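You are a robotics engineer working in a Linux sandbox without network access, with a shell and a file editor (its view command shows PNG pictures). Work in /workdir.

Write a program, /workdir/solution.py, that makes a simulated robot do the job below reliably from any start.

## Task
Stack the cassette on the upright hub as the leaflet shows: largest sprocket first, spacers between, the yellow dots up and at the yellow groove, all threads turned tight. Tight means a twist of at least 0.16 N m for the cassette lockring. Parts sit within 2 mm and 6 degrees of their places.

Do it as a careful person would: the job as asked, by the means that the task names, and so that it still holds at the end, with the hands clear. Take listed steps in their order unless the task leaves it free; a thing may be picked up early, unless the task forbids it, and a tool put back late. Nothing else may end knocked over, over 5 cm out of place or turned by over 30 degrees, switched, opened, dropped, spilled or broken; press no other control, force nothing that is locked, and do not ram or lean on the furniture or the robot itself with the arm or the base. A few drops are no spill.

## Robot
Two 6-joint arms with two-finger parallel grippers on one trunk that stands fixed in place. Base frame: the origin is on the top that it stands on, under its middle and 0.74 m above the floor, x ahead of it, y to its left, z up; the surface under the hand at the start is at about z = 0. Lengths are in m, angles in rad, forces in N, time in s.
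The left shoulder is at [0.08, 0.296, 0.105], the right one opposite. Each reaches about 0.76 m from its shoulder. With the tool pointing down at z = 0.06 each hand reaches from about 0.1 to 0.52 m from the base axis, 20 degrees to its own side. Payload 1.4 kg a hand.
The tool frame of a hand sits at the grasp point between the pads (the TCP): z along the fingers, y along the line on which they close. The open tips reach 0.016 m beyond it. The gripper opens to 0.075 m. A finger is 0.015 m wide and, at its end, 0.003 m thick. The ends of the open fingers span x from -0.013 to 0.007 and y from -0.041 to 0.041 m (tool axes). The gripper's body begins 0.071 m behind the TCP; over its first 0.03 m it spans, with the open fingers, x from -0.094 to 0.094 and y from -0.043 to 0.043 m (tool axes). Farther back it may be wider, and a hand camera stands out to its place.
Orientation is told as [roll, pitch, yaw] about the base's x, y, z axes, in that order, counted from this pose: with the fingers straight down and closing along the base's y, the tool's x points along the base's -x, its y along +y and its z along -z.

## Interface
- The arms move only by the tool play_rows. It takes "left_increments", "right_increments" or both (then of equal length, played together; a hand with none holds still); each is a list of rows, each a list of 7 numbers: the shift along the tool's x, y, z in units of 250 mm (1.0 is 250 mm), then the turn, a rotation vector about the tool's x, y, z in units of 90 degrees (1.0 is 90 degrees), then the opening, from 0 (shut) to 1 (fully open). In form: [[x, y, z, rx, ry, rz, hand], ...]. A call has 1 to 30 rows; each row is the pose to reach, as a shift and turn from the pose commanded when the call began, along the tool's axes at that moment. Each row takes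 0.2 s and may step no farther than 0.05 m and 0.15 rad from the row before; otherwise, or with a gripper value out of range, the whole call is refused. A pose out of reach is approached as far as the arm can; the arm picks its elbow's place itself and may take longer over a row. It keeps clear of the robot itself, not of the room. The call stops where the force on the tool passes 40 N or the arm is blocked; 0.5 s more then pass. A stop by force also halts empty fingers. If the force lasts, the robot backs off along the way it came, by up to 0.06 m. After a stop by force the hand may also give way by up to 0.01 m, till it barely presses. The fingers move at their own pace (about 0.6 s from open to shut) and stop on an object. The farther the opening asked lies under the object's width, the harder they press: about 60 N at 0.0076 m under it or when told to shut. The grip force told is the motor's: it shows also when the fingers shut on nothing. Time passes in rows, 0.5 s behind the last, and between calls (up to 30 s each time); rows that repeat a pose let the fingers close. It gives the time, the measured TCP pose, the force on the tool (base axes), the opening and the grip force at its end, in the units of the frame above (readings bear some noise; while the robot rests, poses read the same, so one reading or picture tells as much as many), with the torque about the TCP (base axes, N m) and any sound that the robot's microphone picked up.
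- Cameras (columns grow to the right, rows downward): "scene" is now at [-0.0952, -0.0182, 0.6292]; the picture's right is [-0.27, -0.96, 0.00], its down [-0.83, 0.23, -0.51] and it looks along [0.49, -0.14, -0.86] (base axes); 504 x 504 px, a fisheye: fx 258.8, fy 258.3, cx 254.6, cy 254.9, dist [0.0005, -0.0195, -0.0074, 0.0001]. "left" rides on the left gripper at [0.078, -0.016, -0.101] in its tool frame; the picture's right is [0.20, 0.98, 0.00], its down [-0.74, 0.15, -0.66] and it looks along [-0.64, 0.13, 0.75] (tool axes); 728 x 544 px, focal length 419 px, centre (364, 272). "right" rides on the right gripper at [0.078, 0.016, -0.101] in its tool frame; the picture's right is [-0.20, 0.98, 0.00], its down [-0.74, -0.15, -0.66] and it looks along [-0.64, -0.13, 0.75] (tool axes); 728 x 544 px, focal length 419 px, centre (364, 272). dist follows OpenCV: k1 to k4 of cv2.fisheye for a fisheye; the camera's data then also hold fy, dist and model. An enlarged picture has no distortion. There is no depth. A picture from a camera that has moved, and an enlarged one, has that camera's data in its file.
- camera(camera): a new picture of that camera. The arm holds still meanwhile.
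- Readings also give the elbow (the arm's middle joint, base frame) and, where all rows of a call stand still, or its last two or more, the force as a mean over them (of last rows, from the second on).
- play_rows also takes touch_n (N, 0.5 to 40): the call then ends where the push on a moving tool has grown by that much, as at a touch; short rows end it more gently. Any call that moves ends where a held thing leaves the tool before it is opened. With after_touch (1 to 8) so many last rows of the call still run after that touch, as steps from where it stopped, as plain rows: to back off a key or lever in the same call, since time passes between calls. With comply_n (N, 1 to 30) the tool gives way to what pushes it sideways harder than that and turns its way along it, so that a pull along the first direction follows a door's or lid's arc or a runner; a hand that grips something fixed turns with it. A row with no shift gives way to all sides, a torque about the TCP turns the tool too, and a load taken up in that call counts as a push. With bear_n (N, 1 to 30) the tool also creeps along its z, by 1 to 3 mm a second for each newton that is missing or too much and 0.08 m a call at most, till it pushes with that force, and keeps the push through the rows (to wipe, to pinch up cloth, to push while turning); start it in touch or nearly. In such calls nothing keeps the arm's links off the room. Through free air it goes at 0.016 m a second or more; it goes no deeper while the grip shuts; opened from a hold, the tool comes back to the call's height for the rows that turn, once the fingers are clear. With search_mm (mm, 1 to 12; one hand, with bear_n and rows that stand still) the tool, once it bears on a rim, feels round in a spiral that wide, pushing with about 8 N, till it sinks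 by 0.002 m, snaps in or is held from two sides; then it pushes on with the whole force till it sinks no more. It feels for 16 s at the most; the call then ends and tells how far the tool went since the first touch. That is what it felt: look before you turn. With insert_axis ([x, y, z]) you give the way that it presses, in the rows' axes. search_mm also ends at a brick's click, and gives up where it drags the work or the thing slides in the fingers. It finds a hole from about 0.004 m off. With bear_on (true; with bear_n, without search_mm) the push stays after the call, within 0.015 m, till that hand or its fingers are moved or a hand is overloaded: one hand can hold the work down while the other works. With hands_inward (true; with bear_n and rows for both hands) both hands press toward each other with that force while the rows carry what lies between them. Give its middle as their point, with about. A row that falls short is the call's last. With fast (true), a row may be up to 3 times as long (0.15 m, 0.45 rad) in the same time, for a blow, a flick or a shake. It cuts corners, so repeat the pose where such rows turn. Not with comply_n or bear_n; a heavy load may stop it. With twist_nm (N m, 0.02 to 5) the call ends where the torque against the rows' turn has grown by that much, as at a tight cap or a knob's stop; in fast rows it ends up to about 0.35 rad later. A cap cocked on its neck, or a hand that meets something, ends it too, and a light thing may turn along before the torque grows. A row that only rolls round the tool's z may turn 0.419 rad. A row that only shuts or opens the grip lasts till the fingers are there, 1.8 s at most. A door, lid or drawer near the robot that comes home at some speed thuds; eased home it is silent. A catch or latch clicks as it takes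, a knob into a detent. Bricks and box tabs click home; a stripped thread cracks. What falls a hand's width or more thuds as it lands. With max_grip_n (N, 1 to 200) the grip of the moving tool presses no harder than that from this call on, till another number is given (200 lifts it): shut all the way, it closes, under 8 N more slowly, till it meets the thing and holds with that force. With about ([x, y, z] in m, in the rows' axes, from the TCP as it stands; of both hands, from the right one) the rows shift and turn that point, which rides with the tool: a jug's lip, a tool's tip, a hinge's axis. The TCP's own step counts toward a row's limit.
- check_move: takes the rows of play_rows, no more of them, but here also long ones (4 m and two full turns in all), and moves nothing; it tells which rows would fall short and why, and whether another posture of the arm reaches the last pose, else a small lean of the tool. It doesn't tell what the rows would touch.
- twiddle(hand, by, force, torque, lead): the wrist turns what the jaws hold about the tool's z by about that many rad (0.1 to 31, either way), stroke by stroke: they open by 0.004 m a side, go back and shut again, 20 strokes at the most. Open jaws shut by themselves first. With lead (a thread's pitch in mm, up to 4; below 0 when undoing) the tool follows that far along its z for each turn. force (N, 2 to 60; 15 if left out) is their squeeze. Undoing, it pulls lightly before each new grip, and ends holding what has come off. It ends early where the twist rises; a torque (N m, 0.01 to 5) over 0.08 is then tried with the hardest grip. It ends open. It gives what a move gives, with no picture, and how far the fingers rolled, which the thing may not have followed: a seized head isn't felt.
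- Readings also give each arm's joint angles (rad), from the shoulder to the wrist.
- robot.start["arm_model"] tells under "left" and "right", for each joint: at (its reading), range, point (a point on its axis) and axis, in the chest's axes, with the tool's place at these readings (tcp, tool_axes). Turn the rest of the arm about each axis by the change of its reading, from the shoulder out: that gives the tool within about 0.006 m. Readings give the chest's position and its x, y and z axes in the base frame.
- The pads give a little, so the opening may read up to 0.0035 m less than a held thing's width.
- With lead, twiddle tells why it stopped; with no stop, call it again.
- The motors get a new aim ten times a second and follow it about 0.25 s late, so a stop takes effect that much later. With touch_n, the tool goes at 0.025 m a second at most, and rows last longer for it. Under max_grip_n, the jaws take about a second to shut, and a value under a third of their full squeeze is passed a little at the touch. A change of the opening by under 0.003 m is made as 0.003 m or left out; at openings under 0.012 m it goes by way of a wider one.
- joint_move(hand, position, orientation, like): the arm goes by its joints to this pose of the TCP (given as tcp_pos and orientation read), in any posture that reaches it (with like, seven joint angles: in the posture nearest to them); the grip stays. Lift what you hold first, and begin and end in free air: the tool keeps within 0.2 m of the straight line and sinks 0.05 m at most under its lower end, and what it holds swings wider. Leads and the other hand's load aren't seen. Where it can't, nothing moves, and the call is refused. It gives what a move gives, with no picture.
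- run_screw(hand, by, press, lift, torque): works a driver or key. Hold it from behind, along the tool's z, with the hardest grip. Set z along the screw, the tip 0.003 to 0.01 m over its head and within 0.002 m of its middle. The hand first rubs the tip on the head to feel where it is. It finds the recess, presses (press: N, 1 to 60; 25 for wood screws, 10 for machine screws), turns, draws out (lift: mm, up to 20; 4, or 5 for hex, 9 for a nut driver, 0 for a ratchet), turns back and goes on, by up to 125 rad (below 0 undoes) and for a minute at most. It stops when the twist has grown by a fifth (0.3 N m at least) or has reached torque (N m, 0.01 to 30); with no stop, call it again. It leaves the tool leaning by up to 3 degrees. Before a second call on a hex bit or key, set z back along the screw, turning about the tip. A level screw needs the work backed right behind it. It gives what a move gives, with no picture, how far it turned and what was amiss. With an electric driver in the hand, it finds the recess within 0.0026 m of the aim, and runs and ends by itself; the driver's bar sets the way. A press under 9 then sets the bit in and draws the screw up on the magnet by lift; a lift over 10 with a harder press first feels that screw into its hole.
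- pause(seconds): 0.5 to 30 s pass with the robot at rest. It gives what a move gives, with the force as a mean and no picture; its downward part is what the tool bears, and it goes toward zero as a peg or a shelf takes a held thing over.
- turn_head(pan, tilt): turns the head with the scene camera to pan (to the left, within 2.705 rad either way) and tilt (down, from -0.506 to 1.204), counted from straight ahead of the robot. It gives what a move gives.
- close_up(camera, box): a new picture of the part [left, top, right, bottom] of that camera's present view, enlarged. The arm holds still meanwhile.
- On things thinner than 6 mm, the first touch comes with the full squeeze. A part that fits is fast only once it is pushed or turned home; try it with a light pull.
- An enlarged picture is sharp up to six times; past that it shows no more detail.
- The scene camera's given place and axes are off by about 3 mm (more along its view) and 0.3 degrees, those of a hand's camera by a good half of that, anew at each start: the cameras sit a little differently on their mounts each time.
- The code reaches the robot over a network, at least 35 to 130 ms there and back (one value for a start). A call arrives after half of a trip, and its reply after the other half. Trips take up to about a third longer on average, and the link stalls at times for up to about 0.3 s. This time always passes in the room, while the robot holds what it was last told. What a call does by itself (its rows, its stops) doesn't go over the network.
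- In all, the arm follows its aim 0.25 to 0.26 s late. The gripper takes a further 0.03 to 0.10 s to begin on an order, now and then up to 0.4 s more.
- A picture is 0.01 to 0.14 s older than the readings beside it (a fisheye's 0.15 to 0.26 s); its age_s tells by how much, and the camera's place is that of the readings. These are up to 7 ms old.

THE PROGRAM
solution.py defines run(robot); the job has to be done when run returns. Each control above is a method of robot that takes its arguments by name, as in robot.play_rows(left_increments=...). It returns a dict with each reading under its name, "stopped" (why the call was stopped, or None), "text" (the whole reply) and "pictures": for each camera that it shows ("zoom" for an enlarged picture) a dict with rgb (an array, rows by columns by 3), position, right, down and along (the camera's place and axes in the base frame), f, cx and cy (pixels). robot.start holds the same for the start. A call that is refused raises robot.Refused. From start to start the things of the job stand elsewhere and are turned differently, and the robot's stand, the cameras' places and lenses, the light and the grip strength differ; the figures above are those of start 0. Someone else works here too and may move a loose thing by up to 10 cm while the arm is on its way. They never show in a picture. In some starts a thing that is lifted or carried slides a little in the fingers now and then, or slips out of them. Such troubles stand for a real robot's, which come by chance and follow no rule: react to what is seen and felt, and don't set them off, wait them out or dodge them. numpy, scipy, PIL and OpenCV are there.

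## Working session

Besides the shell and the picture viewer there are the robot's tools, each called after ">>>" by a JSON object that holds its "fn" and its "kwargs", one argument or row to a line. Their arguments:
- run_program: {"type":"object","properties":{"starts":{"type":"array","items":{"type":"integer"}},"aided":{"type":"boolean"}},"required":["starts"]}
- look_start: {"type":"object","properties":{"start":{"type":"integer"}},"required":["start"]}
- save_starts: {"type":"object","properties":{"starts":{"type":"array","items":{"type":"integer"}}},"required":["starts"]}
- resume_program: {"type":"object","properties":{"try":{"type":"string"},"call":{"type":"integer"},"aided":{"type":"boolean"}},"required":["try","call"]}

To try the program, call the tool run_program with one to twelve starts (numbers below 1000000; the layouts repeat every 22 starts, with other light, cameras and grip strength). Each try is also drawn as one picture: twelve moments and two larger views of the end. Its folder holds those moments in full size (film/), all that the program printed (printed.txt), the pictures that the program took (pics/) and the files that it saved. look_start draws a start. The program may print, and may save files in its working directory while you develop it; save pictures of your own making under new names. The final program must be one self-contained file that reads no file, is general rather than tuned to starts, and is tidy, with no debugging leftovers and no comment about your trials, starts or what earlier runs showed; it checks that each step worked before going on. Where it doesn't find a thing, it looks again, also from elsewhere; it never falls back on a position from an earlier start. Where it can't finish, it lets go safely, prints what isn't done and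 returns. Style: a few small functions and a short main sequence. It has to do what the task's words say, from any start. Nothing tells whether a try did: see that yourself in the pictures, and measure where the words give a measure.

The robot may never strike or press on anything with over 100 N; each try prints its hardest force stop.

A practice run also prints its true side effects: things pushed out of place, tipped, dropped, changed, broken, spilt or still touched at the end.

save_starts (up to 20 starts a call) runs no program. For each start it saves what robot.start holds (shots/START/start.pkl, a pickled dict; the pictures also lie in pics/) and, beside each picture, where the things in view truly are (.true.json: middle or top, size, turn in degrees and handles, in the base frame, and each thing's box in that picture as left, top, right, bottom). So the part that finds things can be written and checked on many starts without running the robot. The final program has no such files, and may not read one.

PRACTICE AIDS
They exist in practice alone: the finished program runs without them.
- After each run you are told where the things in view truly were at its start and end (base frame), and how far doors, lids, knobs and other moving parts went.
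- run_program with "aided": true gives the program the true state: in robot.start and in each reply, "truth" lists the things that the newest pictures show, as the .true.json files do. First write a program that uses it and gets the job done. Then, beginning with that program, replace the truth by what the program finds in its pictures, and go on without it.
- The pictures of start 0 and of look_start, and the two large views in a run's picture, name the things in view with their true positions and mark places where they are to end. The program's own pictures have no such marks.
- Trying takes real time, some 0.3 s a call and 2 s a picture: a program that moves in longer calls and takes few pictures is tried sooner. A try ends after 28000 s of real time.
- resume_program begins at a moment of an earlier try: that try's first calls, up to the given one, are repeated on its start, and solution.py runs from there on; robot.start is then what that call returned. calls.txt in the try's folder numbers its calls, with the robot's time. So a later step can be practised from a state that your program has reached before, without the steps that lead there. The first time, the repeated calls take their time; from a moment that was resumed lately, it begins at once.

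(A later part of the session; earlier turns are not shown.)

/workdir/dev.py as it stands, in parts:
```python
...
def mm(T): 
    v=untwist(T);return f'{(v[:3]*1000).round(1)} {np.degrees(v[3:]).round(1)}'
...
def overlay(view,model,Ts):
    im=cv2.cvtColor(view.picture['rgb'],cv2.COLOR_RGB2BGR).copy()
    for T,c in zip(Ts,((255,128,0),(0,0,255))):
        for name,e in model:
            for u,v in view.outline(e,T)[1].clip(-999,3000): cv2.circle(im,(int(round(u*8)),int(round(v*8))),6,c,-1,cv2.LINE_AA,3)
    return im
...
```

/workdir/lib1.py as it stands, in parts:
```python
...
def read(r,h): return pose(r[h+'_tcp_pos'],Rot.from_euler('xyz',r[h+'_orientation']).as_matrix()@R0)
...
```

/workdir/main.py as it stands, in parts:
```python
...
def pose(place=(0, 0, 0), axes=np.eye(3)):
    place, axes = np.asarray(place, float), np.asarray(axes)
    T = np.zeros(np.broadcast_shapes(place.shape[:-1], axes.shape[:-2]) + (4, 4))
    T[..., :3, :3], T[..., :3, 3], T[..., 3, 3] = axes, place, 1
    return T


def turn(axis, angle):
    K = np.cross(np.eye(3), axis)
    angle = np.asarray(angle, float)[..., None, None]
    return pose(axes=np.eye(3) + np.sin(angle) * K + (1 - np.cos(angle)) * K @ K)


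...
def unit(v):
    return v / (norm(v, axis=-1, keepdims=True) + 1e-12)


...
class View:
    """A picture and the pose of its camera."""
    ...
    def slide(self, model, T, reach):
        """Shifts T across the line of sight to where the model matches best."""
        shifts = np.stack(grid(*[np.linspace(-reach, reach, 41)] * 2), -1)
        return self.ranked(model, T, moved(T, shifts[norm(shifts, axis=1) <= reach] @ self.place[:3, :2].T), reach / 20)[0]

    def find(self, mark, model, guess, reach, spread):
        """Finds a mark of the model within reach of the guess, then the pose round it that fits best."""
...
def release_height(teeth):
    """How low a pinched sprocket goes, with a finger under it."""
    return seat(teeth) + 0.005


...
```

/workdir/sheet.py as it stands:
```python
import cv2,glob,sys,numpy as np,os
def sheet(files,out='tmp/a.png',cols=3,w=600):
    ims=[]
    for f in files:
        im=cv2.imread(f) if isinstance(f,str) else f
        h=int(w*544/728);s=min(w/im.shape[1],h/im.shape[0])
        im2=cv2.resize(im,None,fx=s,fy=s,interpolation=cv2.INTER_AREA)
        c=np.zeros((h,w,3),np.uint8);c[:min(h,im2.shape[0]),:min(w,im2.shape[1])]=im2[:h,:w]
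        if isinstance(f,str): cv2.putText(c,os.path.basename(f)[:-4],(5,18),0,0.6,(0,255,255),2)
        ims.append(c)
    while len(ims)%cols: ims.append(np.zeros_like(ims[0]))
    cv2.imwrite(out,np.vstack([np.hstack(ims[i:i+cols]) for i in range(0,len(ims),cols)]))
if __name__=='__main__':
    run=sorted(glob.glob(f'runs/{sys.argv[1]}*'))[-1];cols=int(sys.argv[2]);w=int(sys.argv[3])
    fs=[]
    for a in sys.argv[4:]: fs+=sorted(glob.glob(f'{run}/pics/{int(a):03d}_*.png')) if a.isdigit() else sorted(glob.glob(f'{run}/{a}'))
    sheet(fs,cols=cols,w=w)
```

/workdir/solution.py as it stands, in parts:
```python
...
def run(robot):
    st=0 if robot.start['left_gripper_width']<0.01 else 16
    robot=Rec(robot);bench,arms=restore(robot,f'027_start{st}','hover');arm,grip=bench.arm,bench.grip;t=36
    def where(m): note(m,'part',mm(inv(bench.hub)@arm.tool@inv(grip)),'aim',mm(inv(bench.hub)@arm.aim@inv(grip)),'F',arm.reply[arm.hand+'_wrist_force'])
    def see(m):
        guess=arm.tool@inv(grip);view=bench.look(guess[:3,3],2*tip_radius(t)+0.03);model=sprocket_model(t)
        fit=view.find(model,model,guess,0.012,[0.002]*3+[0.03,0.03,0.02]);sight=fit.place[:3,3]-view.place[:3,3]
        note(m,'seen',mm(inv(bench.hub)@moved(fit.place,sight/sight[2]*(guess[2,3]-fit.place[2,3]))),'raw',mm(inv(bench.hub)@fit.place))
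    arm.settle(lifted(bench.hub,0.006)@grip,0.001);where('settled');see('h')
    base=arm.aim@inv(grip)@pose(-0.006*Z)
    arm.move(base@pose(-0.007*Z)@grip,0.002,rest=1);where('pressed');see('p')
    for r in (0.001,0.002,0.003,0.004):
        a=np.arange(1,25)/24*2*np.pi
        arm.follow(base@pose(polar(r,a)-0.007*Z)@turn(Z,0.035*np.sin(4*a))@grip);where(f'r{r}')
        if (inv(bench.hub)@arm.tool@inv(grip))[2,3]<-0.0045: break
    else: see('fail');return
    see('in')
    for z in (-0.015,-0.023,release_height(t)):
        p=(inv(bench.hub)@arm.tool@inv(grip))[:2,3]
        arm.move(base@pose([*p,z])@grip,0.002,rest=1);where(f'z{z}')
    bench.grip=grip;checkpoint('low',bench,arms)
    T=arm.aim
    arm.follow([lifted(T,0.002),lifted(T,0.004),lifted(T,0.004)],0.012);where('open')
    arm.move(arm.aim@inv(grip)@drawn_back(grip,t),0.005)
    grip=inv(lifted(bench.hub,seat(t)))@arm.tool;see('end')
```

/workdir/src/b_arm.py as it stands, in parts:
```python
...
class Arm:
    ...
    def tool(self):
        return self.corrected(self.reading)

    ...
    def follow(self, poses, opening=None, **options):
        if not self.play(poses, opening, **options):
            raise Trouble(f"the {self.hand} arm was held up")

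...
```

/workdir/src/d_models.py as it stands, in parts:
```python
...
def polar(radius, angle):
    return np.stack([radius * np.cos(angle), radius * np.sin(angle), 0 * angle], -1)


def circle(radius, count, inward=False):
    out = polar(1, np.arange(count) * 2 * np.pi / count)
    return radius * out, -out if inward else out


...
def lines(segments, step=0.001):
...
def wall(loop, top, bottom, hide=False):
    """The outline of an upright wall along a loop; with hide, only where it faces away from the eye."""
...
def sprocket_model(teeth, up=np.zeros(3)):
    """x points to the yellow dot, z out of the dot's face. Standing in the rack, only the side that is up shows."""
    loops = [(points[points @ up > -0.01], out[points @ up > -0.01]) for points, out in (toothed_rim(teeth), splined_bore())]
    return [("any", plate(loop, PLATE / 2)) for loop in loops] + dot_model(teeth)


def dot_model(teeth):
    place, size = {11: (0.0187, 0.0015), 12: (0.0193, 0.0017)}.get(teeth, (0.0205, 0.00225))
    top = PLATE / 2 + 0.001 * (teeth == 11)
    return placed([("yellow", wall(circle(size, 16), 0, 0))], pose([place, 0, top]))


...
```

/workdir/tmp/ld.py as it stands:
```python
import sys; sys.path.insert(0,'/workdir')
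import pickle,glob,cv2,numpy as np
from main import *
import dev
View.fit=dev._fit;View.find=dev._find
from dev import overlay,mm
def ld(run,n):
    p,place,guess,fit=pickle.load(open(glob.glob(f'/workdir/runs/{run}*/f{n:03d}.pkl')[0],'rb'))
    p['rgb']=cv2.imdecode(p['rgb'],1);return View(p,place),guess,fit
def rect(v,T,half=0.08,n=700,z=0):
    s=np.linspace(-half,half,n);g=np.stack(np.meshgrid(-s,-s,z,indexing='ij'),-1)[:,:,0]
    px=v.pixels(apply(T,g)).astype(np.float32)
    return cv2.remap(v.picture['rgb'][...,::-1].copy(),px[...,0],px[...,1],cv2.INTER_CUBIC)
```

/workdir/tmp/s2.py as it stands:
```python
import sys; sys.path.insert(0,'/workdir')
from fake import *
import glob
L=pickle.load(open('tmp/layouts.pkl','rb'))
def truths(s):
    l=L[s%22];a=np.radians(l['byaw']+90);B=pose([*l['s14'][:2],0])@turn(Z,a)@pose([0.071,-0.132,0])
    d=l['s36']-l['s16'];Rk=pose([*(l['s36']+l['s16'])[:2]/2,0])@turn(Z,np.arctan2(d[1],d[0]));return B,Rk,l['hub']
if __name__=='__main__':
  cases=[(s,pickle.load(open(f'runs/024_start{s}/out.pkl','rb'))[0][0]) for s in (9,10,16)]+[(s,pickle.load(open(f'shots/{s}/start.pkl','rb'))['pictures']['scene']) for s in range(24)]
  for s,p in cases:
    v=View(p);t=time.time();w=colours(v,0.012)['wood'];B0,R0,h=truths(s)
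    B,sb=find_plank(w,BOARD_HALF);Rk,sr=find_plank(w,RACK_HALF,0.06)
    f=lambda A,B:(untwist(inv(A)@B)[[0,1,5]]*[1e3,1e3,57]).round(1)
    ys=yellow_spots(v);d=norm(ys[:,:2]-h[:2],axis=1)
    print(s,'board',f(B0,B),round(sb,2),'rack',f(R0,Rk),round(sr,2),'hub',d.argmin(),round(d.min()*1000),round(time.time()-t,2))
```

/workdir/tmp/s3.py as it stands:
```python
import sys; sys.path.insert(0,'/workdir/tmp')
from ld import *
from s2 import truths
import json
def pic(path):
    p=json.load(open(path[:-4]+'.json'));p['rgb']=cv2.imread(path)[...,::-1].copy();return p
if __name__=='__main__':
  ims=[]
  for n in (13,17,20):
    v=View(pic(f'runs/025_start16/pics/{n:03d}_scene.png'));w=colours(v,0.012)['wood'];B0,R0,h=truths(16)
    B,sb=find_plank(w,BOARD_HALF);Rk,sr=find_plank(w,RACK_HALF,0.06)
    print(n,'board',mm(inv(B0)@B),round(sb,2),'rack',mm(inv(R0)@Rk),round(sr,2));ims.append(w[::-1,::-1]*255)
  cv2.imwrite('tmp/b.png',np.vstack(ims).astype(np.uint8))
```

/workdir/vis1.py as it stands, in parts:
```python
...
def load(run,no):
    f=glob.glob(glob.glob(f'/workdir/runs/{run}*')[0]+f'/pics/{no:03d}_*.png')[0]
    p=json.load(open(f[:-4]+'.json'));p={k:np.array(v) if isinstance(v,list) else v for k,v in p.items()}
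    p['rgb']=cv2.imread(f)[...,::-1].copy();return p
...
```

View /workdir/tmp/a.png

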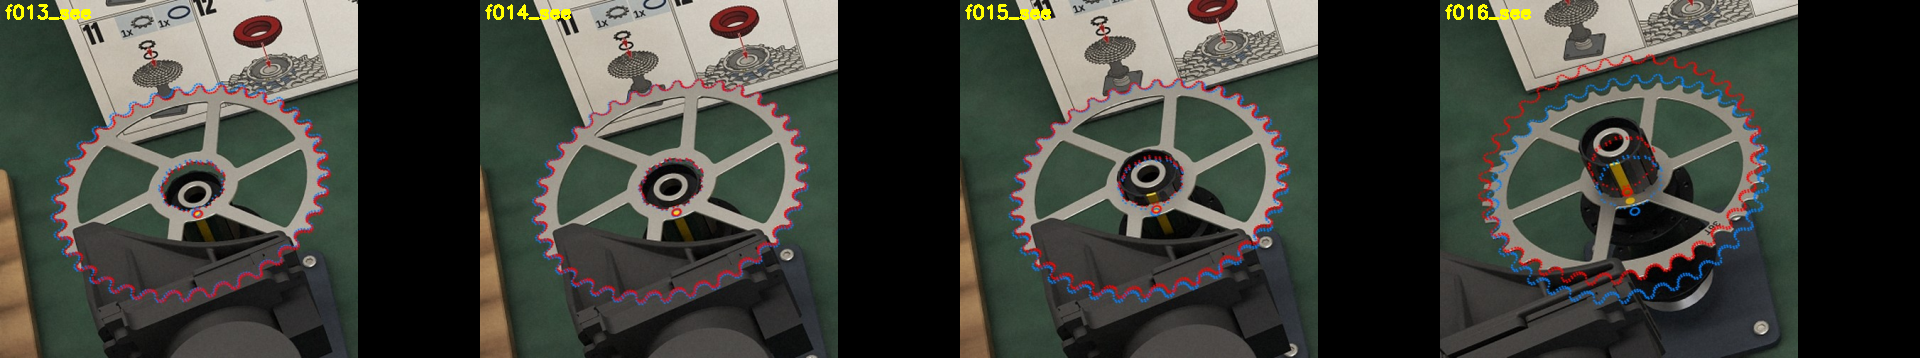

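View /workdir/runs/028_start0/film.png

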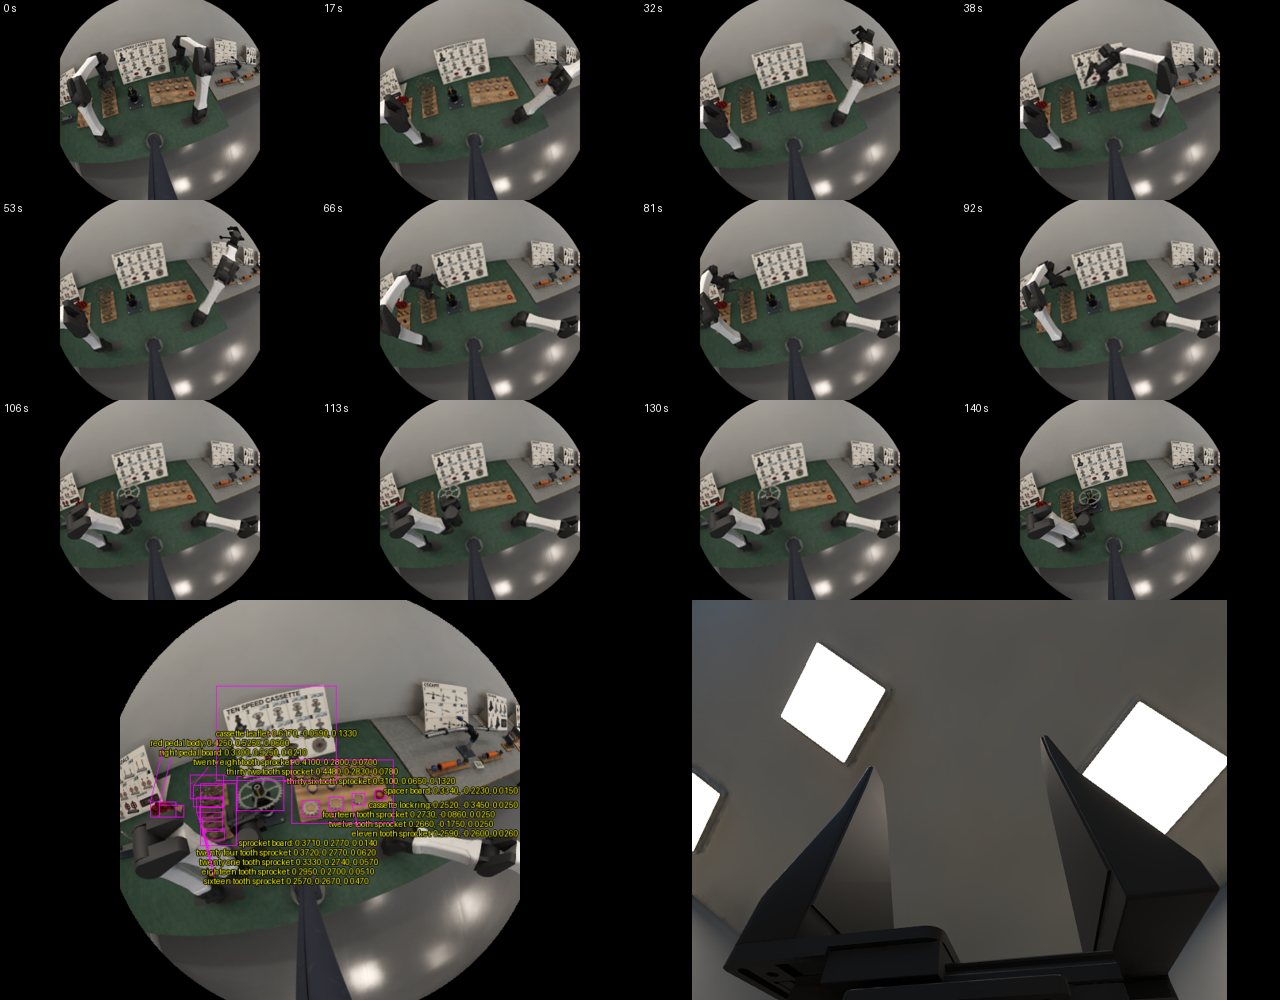

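```bash
cd /workdir && python3 - <<'EOF'
import sys,time; sys.path.insert(0,'/workdir/tmp')
from ld import *
v,g,f=ld('028',16)
b=pickle.load(open('runs/027_start0/ck_hover.pkl','rb'))[2]
m=sprocket_model(36)
r=max([v.find(dot_model(36),m,g,0.015,[0.003]*3+[0.1,0.1,0.02]) for k in range(3)],key=lambda r:r.share)
s=r.place[:3,3]-v.place[:3,3];d=(inv(b.hub)@r.place)[:3,3];sh=b.hub[:3,:3].T@s
k=-(d[:2]@sh[:2])/(sh[:2]@sh[:2]);print(r.share,mm(inv(b.hub)@r.place),(d+k*sh)*1000)
cv2.imwrite('tmp/a.png',cv2.resize(overlay(v,m,[r.place]),None,fx=2,fy=2))
EOF
```

```text
0.6860795454545454 [ -5.3  -1.1 -37.4] [-3.1 -8.4  0.1] [  0.01  -0.07 -30.66]
```

```bash
cd /workdir && python3 - <<'EOF'
s=open('solution.py').read()
a=s.index("    see('in')");b=s.index("    bench.grip=grip;checkpoint")
s=s[:a]+'''    sag=base[2,3]-bench.hub[2,3]
    for k in range(14):
        P=inv(bench.hub)@arm.tool@inv(grip);z=P[2,3]
        if z<release_height(t)+0.001: break
        a=np.arange(1,13)/12*2*np.pi;z0=(inv(base)@arm.aim@inv(grip))[2,3]
        zs=np.linspace(z0,max(z-0.006,release_height(t)),13)[1:]
        arm.follow(base@pose(polar(0.001,a)+np.outer(zs,Z)+[*P[:2,3]*0.7,0])@turn(Z,0.025*np.sin(2*a))@grip);where(f'down{k}')
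'''+s[b:]
s=s.replace("fit=view.find(model,model,guess,0.012,[0.002]*3+[0.03,0.03,0.02])","fit=view.find(dot_model(t),model,guess,0.012,[0.002]*3+[0.08,0.08,0.02])").replace(";see('h')","").replace(";see('p')","")
open('solution.py','w').write(s)
EOF
```

```text
(no output)
```

>>> {"fn": "resume_program", "kwargs": {
  "try": "027_start0",
  "call": 40
}}

```text
start 0: the program ran to its end; ended at 140 s after 15 calls; force stops 0; side effects: none; picture: runs/029_start0/film.png
truly, at the start (base frame, m): thirty six tooth sprocket middle [0.486, 0.287, 0.086], turned 95.0 degrees; thirty two tooth sprocket middle [0.448, 0.283, 0.078], turned 95.0 degrees; sprocket spacer middle [0.42, -0.158, 0.027], turned -95.0 degrees; twenty eight tooth sprocket middle [0.41, 0.28, 0.07], turned 95.0 degrees; sprocket spacer middle [0.414, -0.229, 0.027], turned -95.0 degrees; twenty four tooth sprocket middle [0.372, 0.277, 0.062], turned 95.0 degrees; sprocket spacer middle [0.408, -0.301, 0.027], turned -95.0 degrees; twenty one tooth sprocket middle [0.333, 0.274, 0.056], turned 95.0 degrees; sprocket spacer middle [0.402, -0.373, 0.027], turned -95.0 degrees; eighteen tooth sprocket middle [0.295, 0.27, 0.05], turned 95.0 degrees; sixteen tooth sprocket middle [0.257, 0.267, 0.046], turned 95.0 degrees; fourteen tooth sprocket middle [0.273, -0.086, 0.025], turned -95.0 degrees; sprocket spacer middle [0.341, -0.26, 0.027], turned -95.0 degrees; twelve tooth sprocket middle [0.266, -0.175, 0.025], turned -95.0 degrees; sprocket spacer middle [0.335, -0.331, 0.027], turned -95.0 degrees; eleven tooth sprocket middle [0.259, -0.26, 0.026], turned -95.0 degrees
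truly, at the end (base frame, m): thirty six tooth sprocket middle [0.31, 0.065, 0.126], turned -90.0 degrees; sprocket spacer middle [0.425, -0.086, 0.027], turned -95.0 degrees; thirty two tooth sprocket middle [0.448, 0.283, 0.078], turned 95.0 degrees; sprocket spacer middle [0.42, -0.158, 0.027], turned -95.0 degrees; twenty eight tooth sprocket middle [0.41, 0.28, 0.07], turned 95.0 degrees; sprocket spacer middle [0.414, -0.229, 0.027], turned -95.0 degrees; twenty four tooth sprocket middle [0.372, 0.277, 0.062], turned 95.0 degrees; twenty one tooth sprocket middle [0.333, 0.274, 0.057], turned 95.0 degrees; eighteen tooth sprocket middle [0.295, 0.27, 0.051], turned 95.0 degrees; sprocket spacer middle [0.353, -0.116, 0.027], turned -95.0 degrees; sixteen tooth sprocket middle [0.257, 0.267, 0.047], turned 95.0 degrees; sprocket spacer middle [0.347, -0.188, 0.027], turned -95.0 degrees; fourteen tooth sprocket middle [0.273, -0.086, 0.025], turned -95.0 degrees; twelve tooth sprocket middle [0.266, -0.175, 0.025], turned -95.0 degrees; eleven tooth sprocket middle [0.259, -0.26, 0.026], turned -95.0 degrees; cassette lockring middle [0.252, -0.345, 0.025], turned -95.0 degrees
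```

>>> {"fn": "resume_program", "kwargs": {
  "try": "027_start16",
  "call": 45
}}

```text
start 16: the program ran to its end; ended at 148 s after 9 calls; force stops 0; side effects: cs cog is still touched; picture: runs/030_start16/film.png
truly, at the start (base frame, m): thirty six tooth sprocket middle [0.382, -0.173, 0.086], turned 102.0 degrees; thirty two tooth sprocket middle [0.345, -0.181, 0.078], turned 102.0 degrees; twenty eight tooth sprocket middle [0.307, -0.189, 0.07], turned 102.0 degrees; twenty four tooth sprocket middle [0.27, -0.197, 0.062], turned 102.0 degrees; twenty one tooth sprocket middle [0.232, -0.206, 0.056], turned 102.0 degrees; eighteen tooth sprocket middle [0.195, -0.214, 0.05], turned 102.0 degrees; sixteen tooth sprocket middle [0.158, -0.222, 0.046], turned 102.0 degrees; fourteen tooth sprocket middle [0.129, -0.539, 0.025], turned -115.0 degrees; twelve tooth sprocket middle [0.091, -0.621, 0.025], turned -115.0 degrees; cassette lockring middle [0.02, -0.775, 0.025], turned -115.0 degrees; pedal leaflet middle [0.549, 0.275, 0.133], turned -90.0 degrees; sprocket board middle [0.269, -0.197, 0.014], turned -78.0 degrees; red pedal body middle [0.375, 0.525, 0.06], turned -90.0 degrees; amber reflector middle [0.3, 0.077, 0.039], turned -90.0 degrees; left pedal board middle [0.28, 0.525, 0.021], turned -90.0 degrees; red pedal body middle [0.375, 0.025, 0.06], turned -90.0 degrees
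truly, at the end (base frame, m): thirty six tooth sprocket middle [0.257, -0.434, 0.164], turned -90.0 degrees; sprocket spacer middle [0.272, -0.592, 0.027], turned -115.0 degrees; thirty two tooth sprocket middle [0.345, -0.181, 0.078], turned 102.0 degrees; sprocket spacer middle [0.241, -0.657, 0.027], turned -115.0 degrees; twenty eight tooth sprocket middle [0.308, -0.189, 0.07], turned 102.0 degrees; twenty four tooth sprocket middle [0.27, -0.197, 0.062], turned 102.0 degrees; twenty one tooth sprocket middle [0.232, -0.206, 0.057], turned 102.0 degrees; eighteen tooth sprocket middle [0.195, -0.214, 0.051], turned 102.0 degrees; sprocket spacer middle [0.193, -0.595, 0.027], turned -115.0 degrees; sixteen tooth sprocket middle [0.158, -0.222, 0.047], turned 102.0 degrees; eleven tooth sprocket middle [0.055, -0.698, 0.026], turned -115.0 degrees; cassette lockring middle [0.02, -0.775, 0.025], turned -115.0 degrees; spacer board middle [0.139, -0.689, 0.015], turned -115.0 degrees; cassette leaflet middle [0.491, -0.65, 0.133], turned -105.0 degrees; sprocket board middle [0.269, -0.197, 0.014], turned -78.0 degrees
```

```bash
cd /workdir && cat runs/029*/log.txt runs/030*/log.txt | grep -v ' f0'
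```

```text
[45 110s 4r] settled part [-0.2  0.6  6.4] [ 0.  -0.3  0.1] aim [-0.1  0.7  8.1] [0.7 0.  0.1] F [-0.8, 0.3, 1.1]
[46 112s 6r] pressed part [-0.1  1.   0.1] [2.  0.3 0.2] aim [-0.1  0.8 -4.9] [0.7 0.  0.1] F [0.2, 1.2, 2.2]
[47 118s 13r] r0.001 part [ 0.5  0.2 -0.2] [2.8 0.5 0.5] aim [ 0.9  0.8 -4.9] [0.7 0.  0.1] F [-1.7, 2.8, 3.5]
[48 123s 20r] r0.002 part [ 0.8 -0.4 -7.3] [ 0.2 -0.1  0.2] aim [ 1.9  0.8 -4.9] [0.7 0.  0.1] F [-0.3, 2.3, 0.2]
[49 126s 24r] down0 part [  0.8  -0.5 -13.8] [-0.1 -0.1 -0.1] aim [  1.5   0.6 -11.2] [0.7 0.  0.1] F [1.7, 0.0, -3.5]
[50 129s 28r] down1 part [  0.1  -0.3 -20.5] [-0.2 -0.2  0.1] aim [  1.5   0.7 -17.7] [0.7 0.  0.1] F [0.8, 0.6, -3.2]
[51 132s 32r] down2 part [  0.   -1.1 -27.1] [-0.4 -0.2  0.1] aim [  1.    0.8 -24.4] [0.7 0.  0.1] F [-1.1, -0.7, 1.2]
[52 135s 36r] down3 part [  0.3  -0.8 -33. ] [-0.4 -0.2  0.1] aim [  1.    0.4 -29.7] [0.7 0.  0.1] F [0.4, 0.0, -1.2]
[52 135s 36r] CHECKPOINT low call 52
[53 137s 38r] open part [  0.9  -0.2 -28. ] [ 0.3 -0.1 -0. ] aim [  1.    0.4 -25.7] [0.7 0.  0.1] F [1.3, 0.2, -2.0]
[55 139s 42r] end seen [ -0.5  -0.2 -36.8] [ 0.1 -0.1 -0.4] raw [ -5.9  -1.2 -43.7] [ 0.1 -0.1 -0.4]
[48 124s 92r] settled part [ 0.2 -0.4  6.5] [0.  0.2 0.2] aim [-0.7 -0.9  8.2] [-0.2  0.3  0.2] F [-0.7, -0.4, 0.1]
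[49 127s 94r] pressed part [-0.2 -0.5 -1.7] [-0.2  0.2  0.2] aim [-0.7 -1.  -4.8] [-0.2  0.3  0.2] F [-0.9, -0.4, 2.9]
[50 132s 99r] r0.001 part [ 0.8 -1.1 -1.3] [-0.6  0.5  0.4] aim [ 0.3 -1.  -4.8] [-0.2  0.3  0.2] F [-0.8, 0.8, 3.0]
[51 137s 104r] r0.002 part [ 1.5 -1.2 -1.9] [-0.7  0.4  0.1] aim [ 1.3 -1.  -4.8] [-0.2  0.3  0.2] F [-0.2, -0.3, 3.5]
[52 143s 109r] r0.003 part [ 2.  -0.7 -2.4] [-0.5  0.3 -0.1] aim [ 2.3 -1.  -4.8] [-0.2  0.3  0.2] F [-1.0, -0.4, 2.8]
[53 148s 114r] r0.004 part [ 2.8  1.3 -1. ] [-1.   0.2 -0.2] aim [ 3.3 -1.  -4.8] [-0.2  0.3  0.2] F [-0.4, -0.9, 2.8]
[54 148s 115r] fail seen [ 1.7  1.  -1. ] [-3.2  0.8 -0.3] raw [ 6.3 -4.5  5.2] [-3.2  0.8 -0.3]
```

```bash
cd /workdir
ls runs/019*/ runs/019*/pics | head -50; python3 sheet.py 019 4 480 'pics/*zoom.png'
```

```text
runs/019_start0/:
calls.txt
film
film.png
out.pkl
pics
printed.txt
solution.py

runs/019_start0/pics:
000_left.json
000_left.png
000_right.json
000_right.png
000_scene.json
000_scene.png
001_left.json
001_left.png
002_right.json
002_right.png
005_zoom.json
005_zoom.png
010_zoom.json
010_zoom.png
015_zoom.json
015_zoom.png
021_zoom.json
021_zoom.png
```

View /workdir/tmp/a.png

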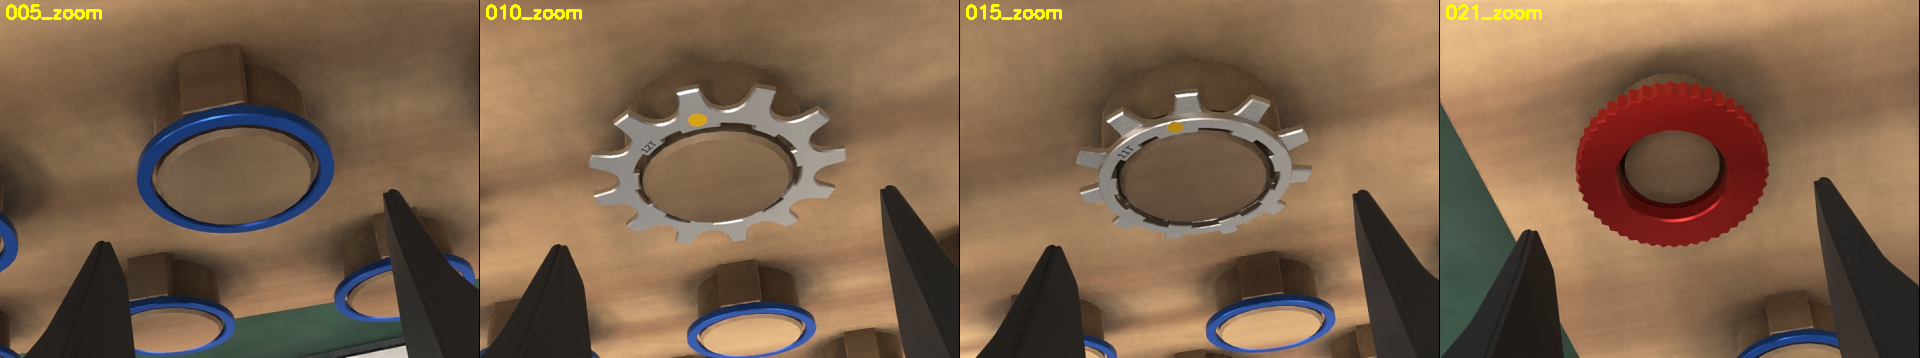

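View /workdir/runs/019_start0/pics/021_zoom.png

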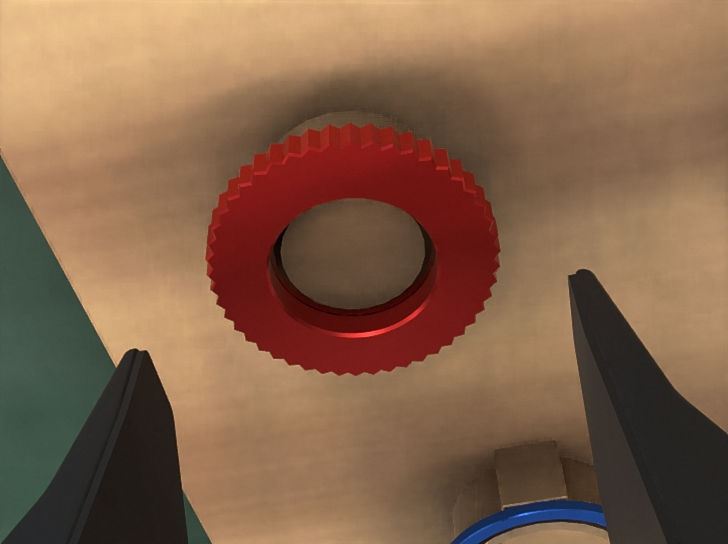

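```bash
cd /workdir && cat > tmp/l1.py <<'EOF'
import sys; sys.path.insert(0,'/workdir/tmp')
from s3 import *
p=pic('runs/019_start0/pics/021_zoom.png');v=View(p)
ray=v.place[:3,:3]@[(353-p['cx'])/p['f'],(262-p['cy'])/p['f'],1];c=v.place[:3,3]+ray*(0.028-v.place[2,3])/ray[2];print(c,norm(c-v.place[:3,3]),np.degrees(np.arcsin(-unit(ray)[2])))
def model(ro,ri,t): return [('red',wall(circle(ro,96),t/2,-t/2)),('red',wall(circle(ri,60,True),t/2,-t/2,True))]
best=[]
for t in (0.003,0.0035,0.004,0.0045,0.005):
  for ri in (0.0105,0.011,0.01125,0.0115,0.012):
    m=model(0.0196,ri,t);f=v.fit(m,v.slide(m,pose(c),0.008),[0.01]*3+[0.1,0.1,1e-4]);best.append((f.share,t,ri,f.place))
best.sort(key=lambda b:-b[0])
for b in best[:5]: print(b[:3],mm(b[3]))
_,t,ri,T=best[0]
im=overlay(v,model(0.0196,ri,t),[T,T]);r=rect(v,T,0.024,544,t/2)
for rr in (0.0192,0.02,ri): cv2.circle(r,(272,272),int(rr/0.024*272),(255,255,0),1)
cv2.imwrite('tmp/a.png',cv2.resize(np.hstack([im,r]),None,fx=1.5,fy=1.5))
EOF
python3 tmp/l1.py
```

```text
[ 0.25  -0.346  0.028] 0.14431396011049658 52.70135739945016
(np.float64(0.7580645161290323), 0.003, 0.01125) [ 250.  -346.2   27.6] [-1.3  0.9  0. ]
(np.float64(0.7419354838709677), 0.0035, 0.01125) [ 250.4 -346.2   27. ] [-1.2  0.8  0. ]
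(np.float64(0.6747967479674797), 0.003, 0.011) [ 250.1 -346.1   27.4] [-1.6  0.2 -0. ]
(np.float64(0.6693548387096774), 0.0035, 0.0115) [ 250.7 -346.3   26.8] [-0.9  1.1  0. ]
(np.float64(0.6693548387096774), 0.004, 0.0115) [ 250.9 -346.3   26.2] [-0.9  0.9  0. ]
```

View /workdir/tmp/a.png

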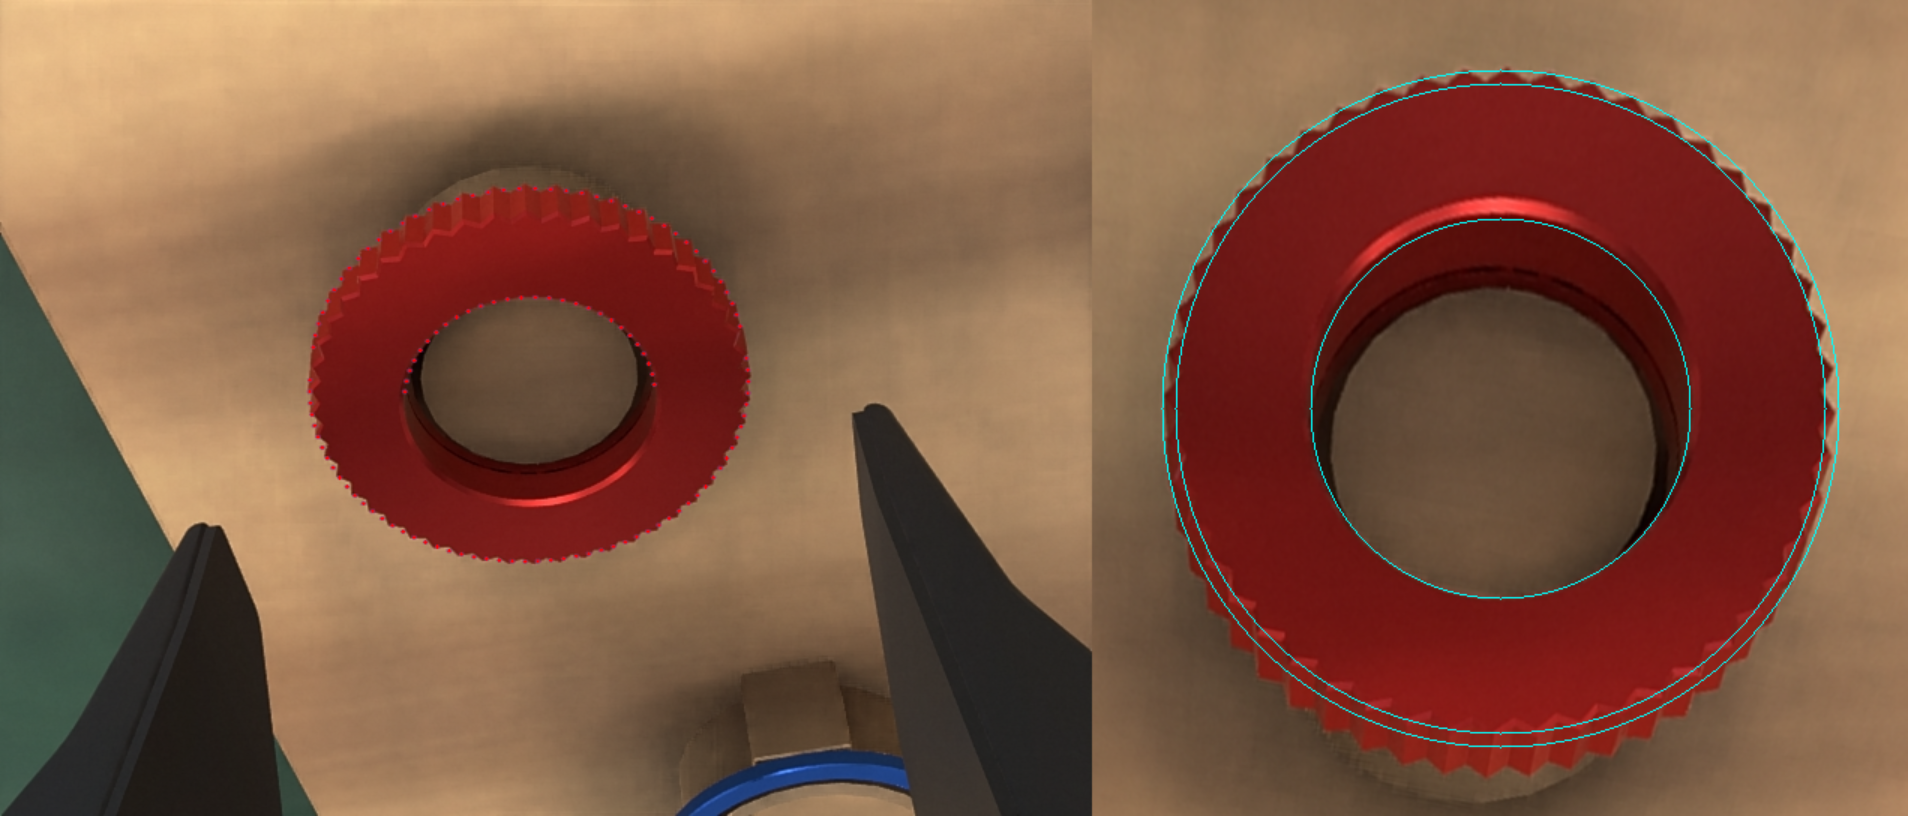

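```bash
cd /workdir && cat > tmp/l1.py <<'EOF'
import sys; sys.path.insert(0,'/workdir/tmp')
from s3 import *
p=pic('runs/019_start0/pics/021_zoom.png');v=View(p)
c=np.array([0.25,-0.346,0.028])
def outline(corners):
    points, along, _ = lines([(a, b, Z) for a, b in zip(corners, np.roll(corners, -1, 0))], 0.0015)(None)
    return points, np.cross(along, Z)
def model(rv,ri,t,ch,n=48):
    a=np.arange(2*n)*np.pi/n;k=outline(polar(np.tile((0.02,rv),n),a))
    return [('red',wall(k,t/2,-t/2)),('red',wall(circle(ri,60,True),t/2-ch,-t/2,True))]
best=[]
for t in (0.003,0.0035,0.004,0.0045):
  for rv in (0.0188,0.019,0.0192):
   for ri in (0.0112,0.0115,0.0118):
    m=model(rv,ri,t,0.0003);f=v.find(m,m,pose(c),0.004,[0.004]*3+[0.02,0.02,0.07]);best.append((round(f.share,3),t,rv,ri,f.place))
best.sort(key=lambda b:-b[0])
for b in best[:8]: print(b[:4],mm(b[4]))
_,t,rv,ri,T=best[0]
im=overlay(v,model(rv,ri,t,0.0003),[T,T]);r=rect(v,T,0.024,544,t/2)
for rr in (rv,0.02,ri): cv2.circle(r,(272,272),int(rr/0.024*272),(255,255,0),1)
cv2.imwrite('tmp/a.png',cv2.resize(np.hstack([im[100:400,180:530].repeat(2,0).repeat(2,1)[:544],r]),None,fx=1.5,fy=1.5))
EOF
python3 tmp/l1.py
```

```text
(np.float64(0.862), 0.004, 0.0192, 0.0115) [ 251.3 -346.4   25.8] [-0.7  1.  -1.1]
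(np.float64(0.837), 0.0035, 0.019, 0.0112) [ 250.3 -346.2   27.1] [-0.8  0.7 -1.1]
(np.float64(0.837), 0.004, 0.019, 0.0115) [ 251.  -346.3   26.2] [-0.7  0.9 -1.1]
(np.float64(0.831), 0.0035, 0.0192, 0.0112) [ 250.8 -346.2   26.5] [-0.7  0.7  6.4]
(np.float64(0.829), 0.0035, 0.0188, 0.0112) [ 250.  -346.1   27.6] [-0.7  0.6 -1.1]
(np.float64(0.829), 0.0045, 0.019, 0.0115) [ 251.5 -346.4   25.5] [-0.7  0.9 -8.6]
(np.float64(0.806), 0.0045, 0.0188, 0.0115) [ 251.2 -346.3   25.9] [-0.6  1.   6.4]
(np.float64(0.805), 0.0045, 0.0192, 0.0115) [ 251.8 -346.4   25. ] [-0.6  1.  -1.1]
```

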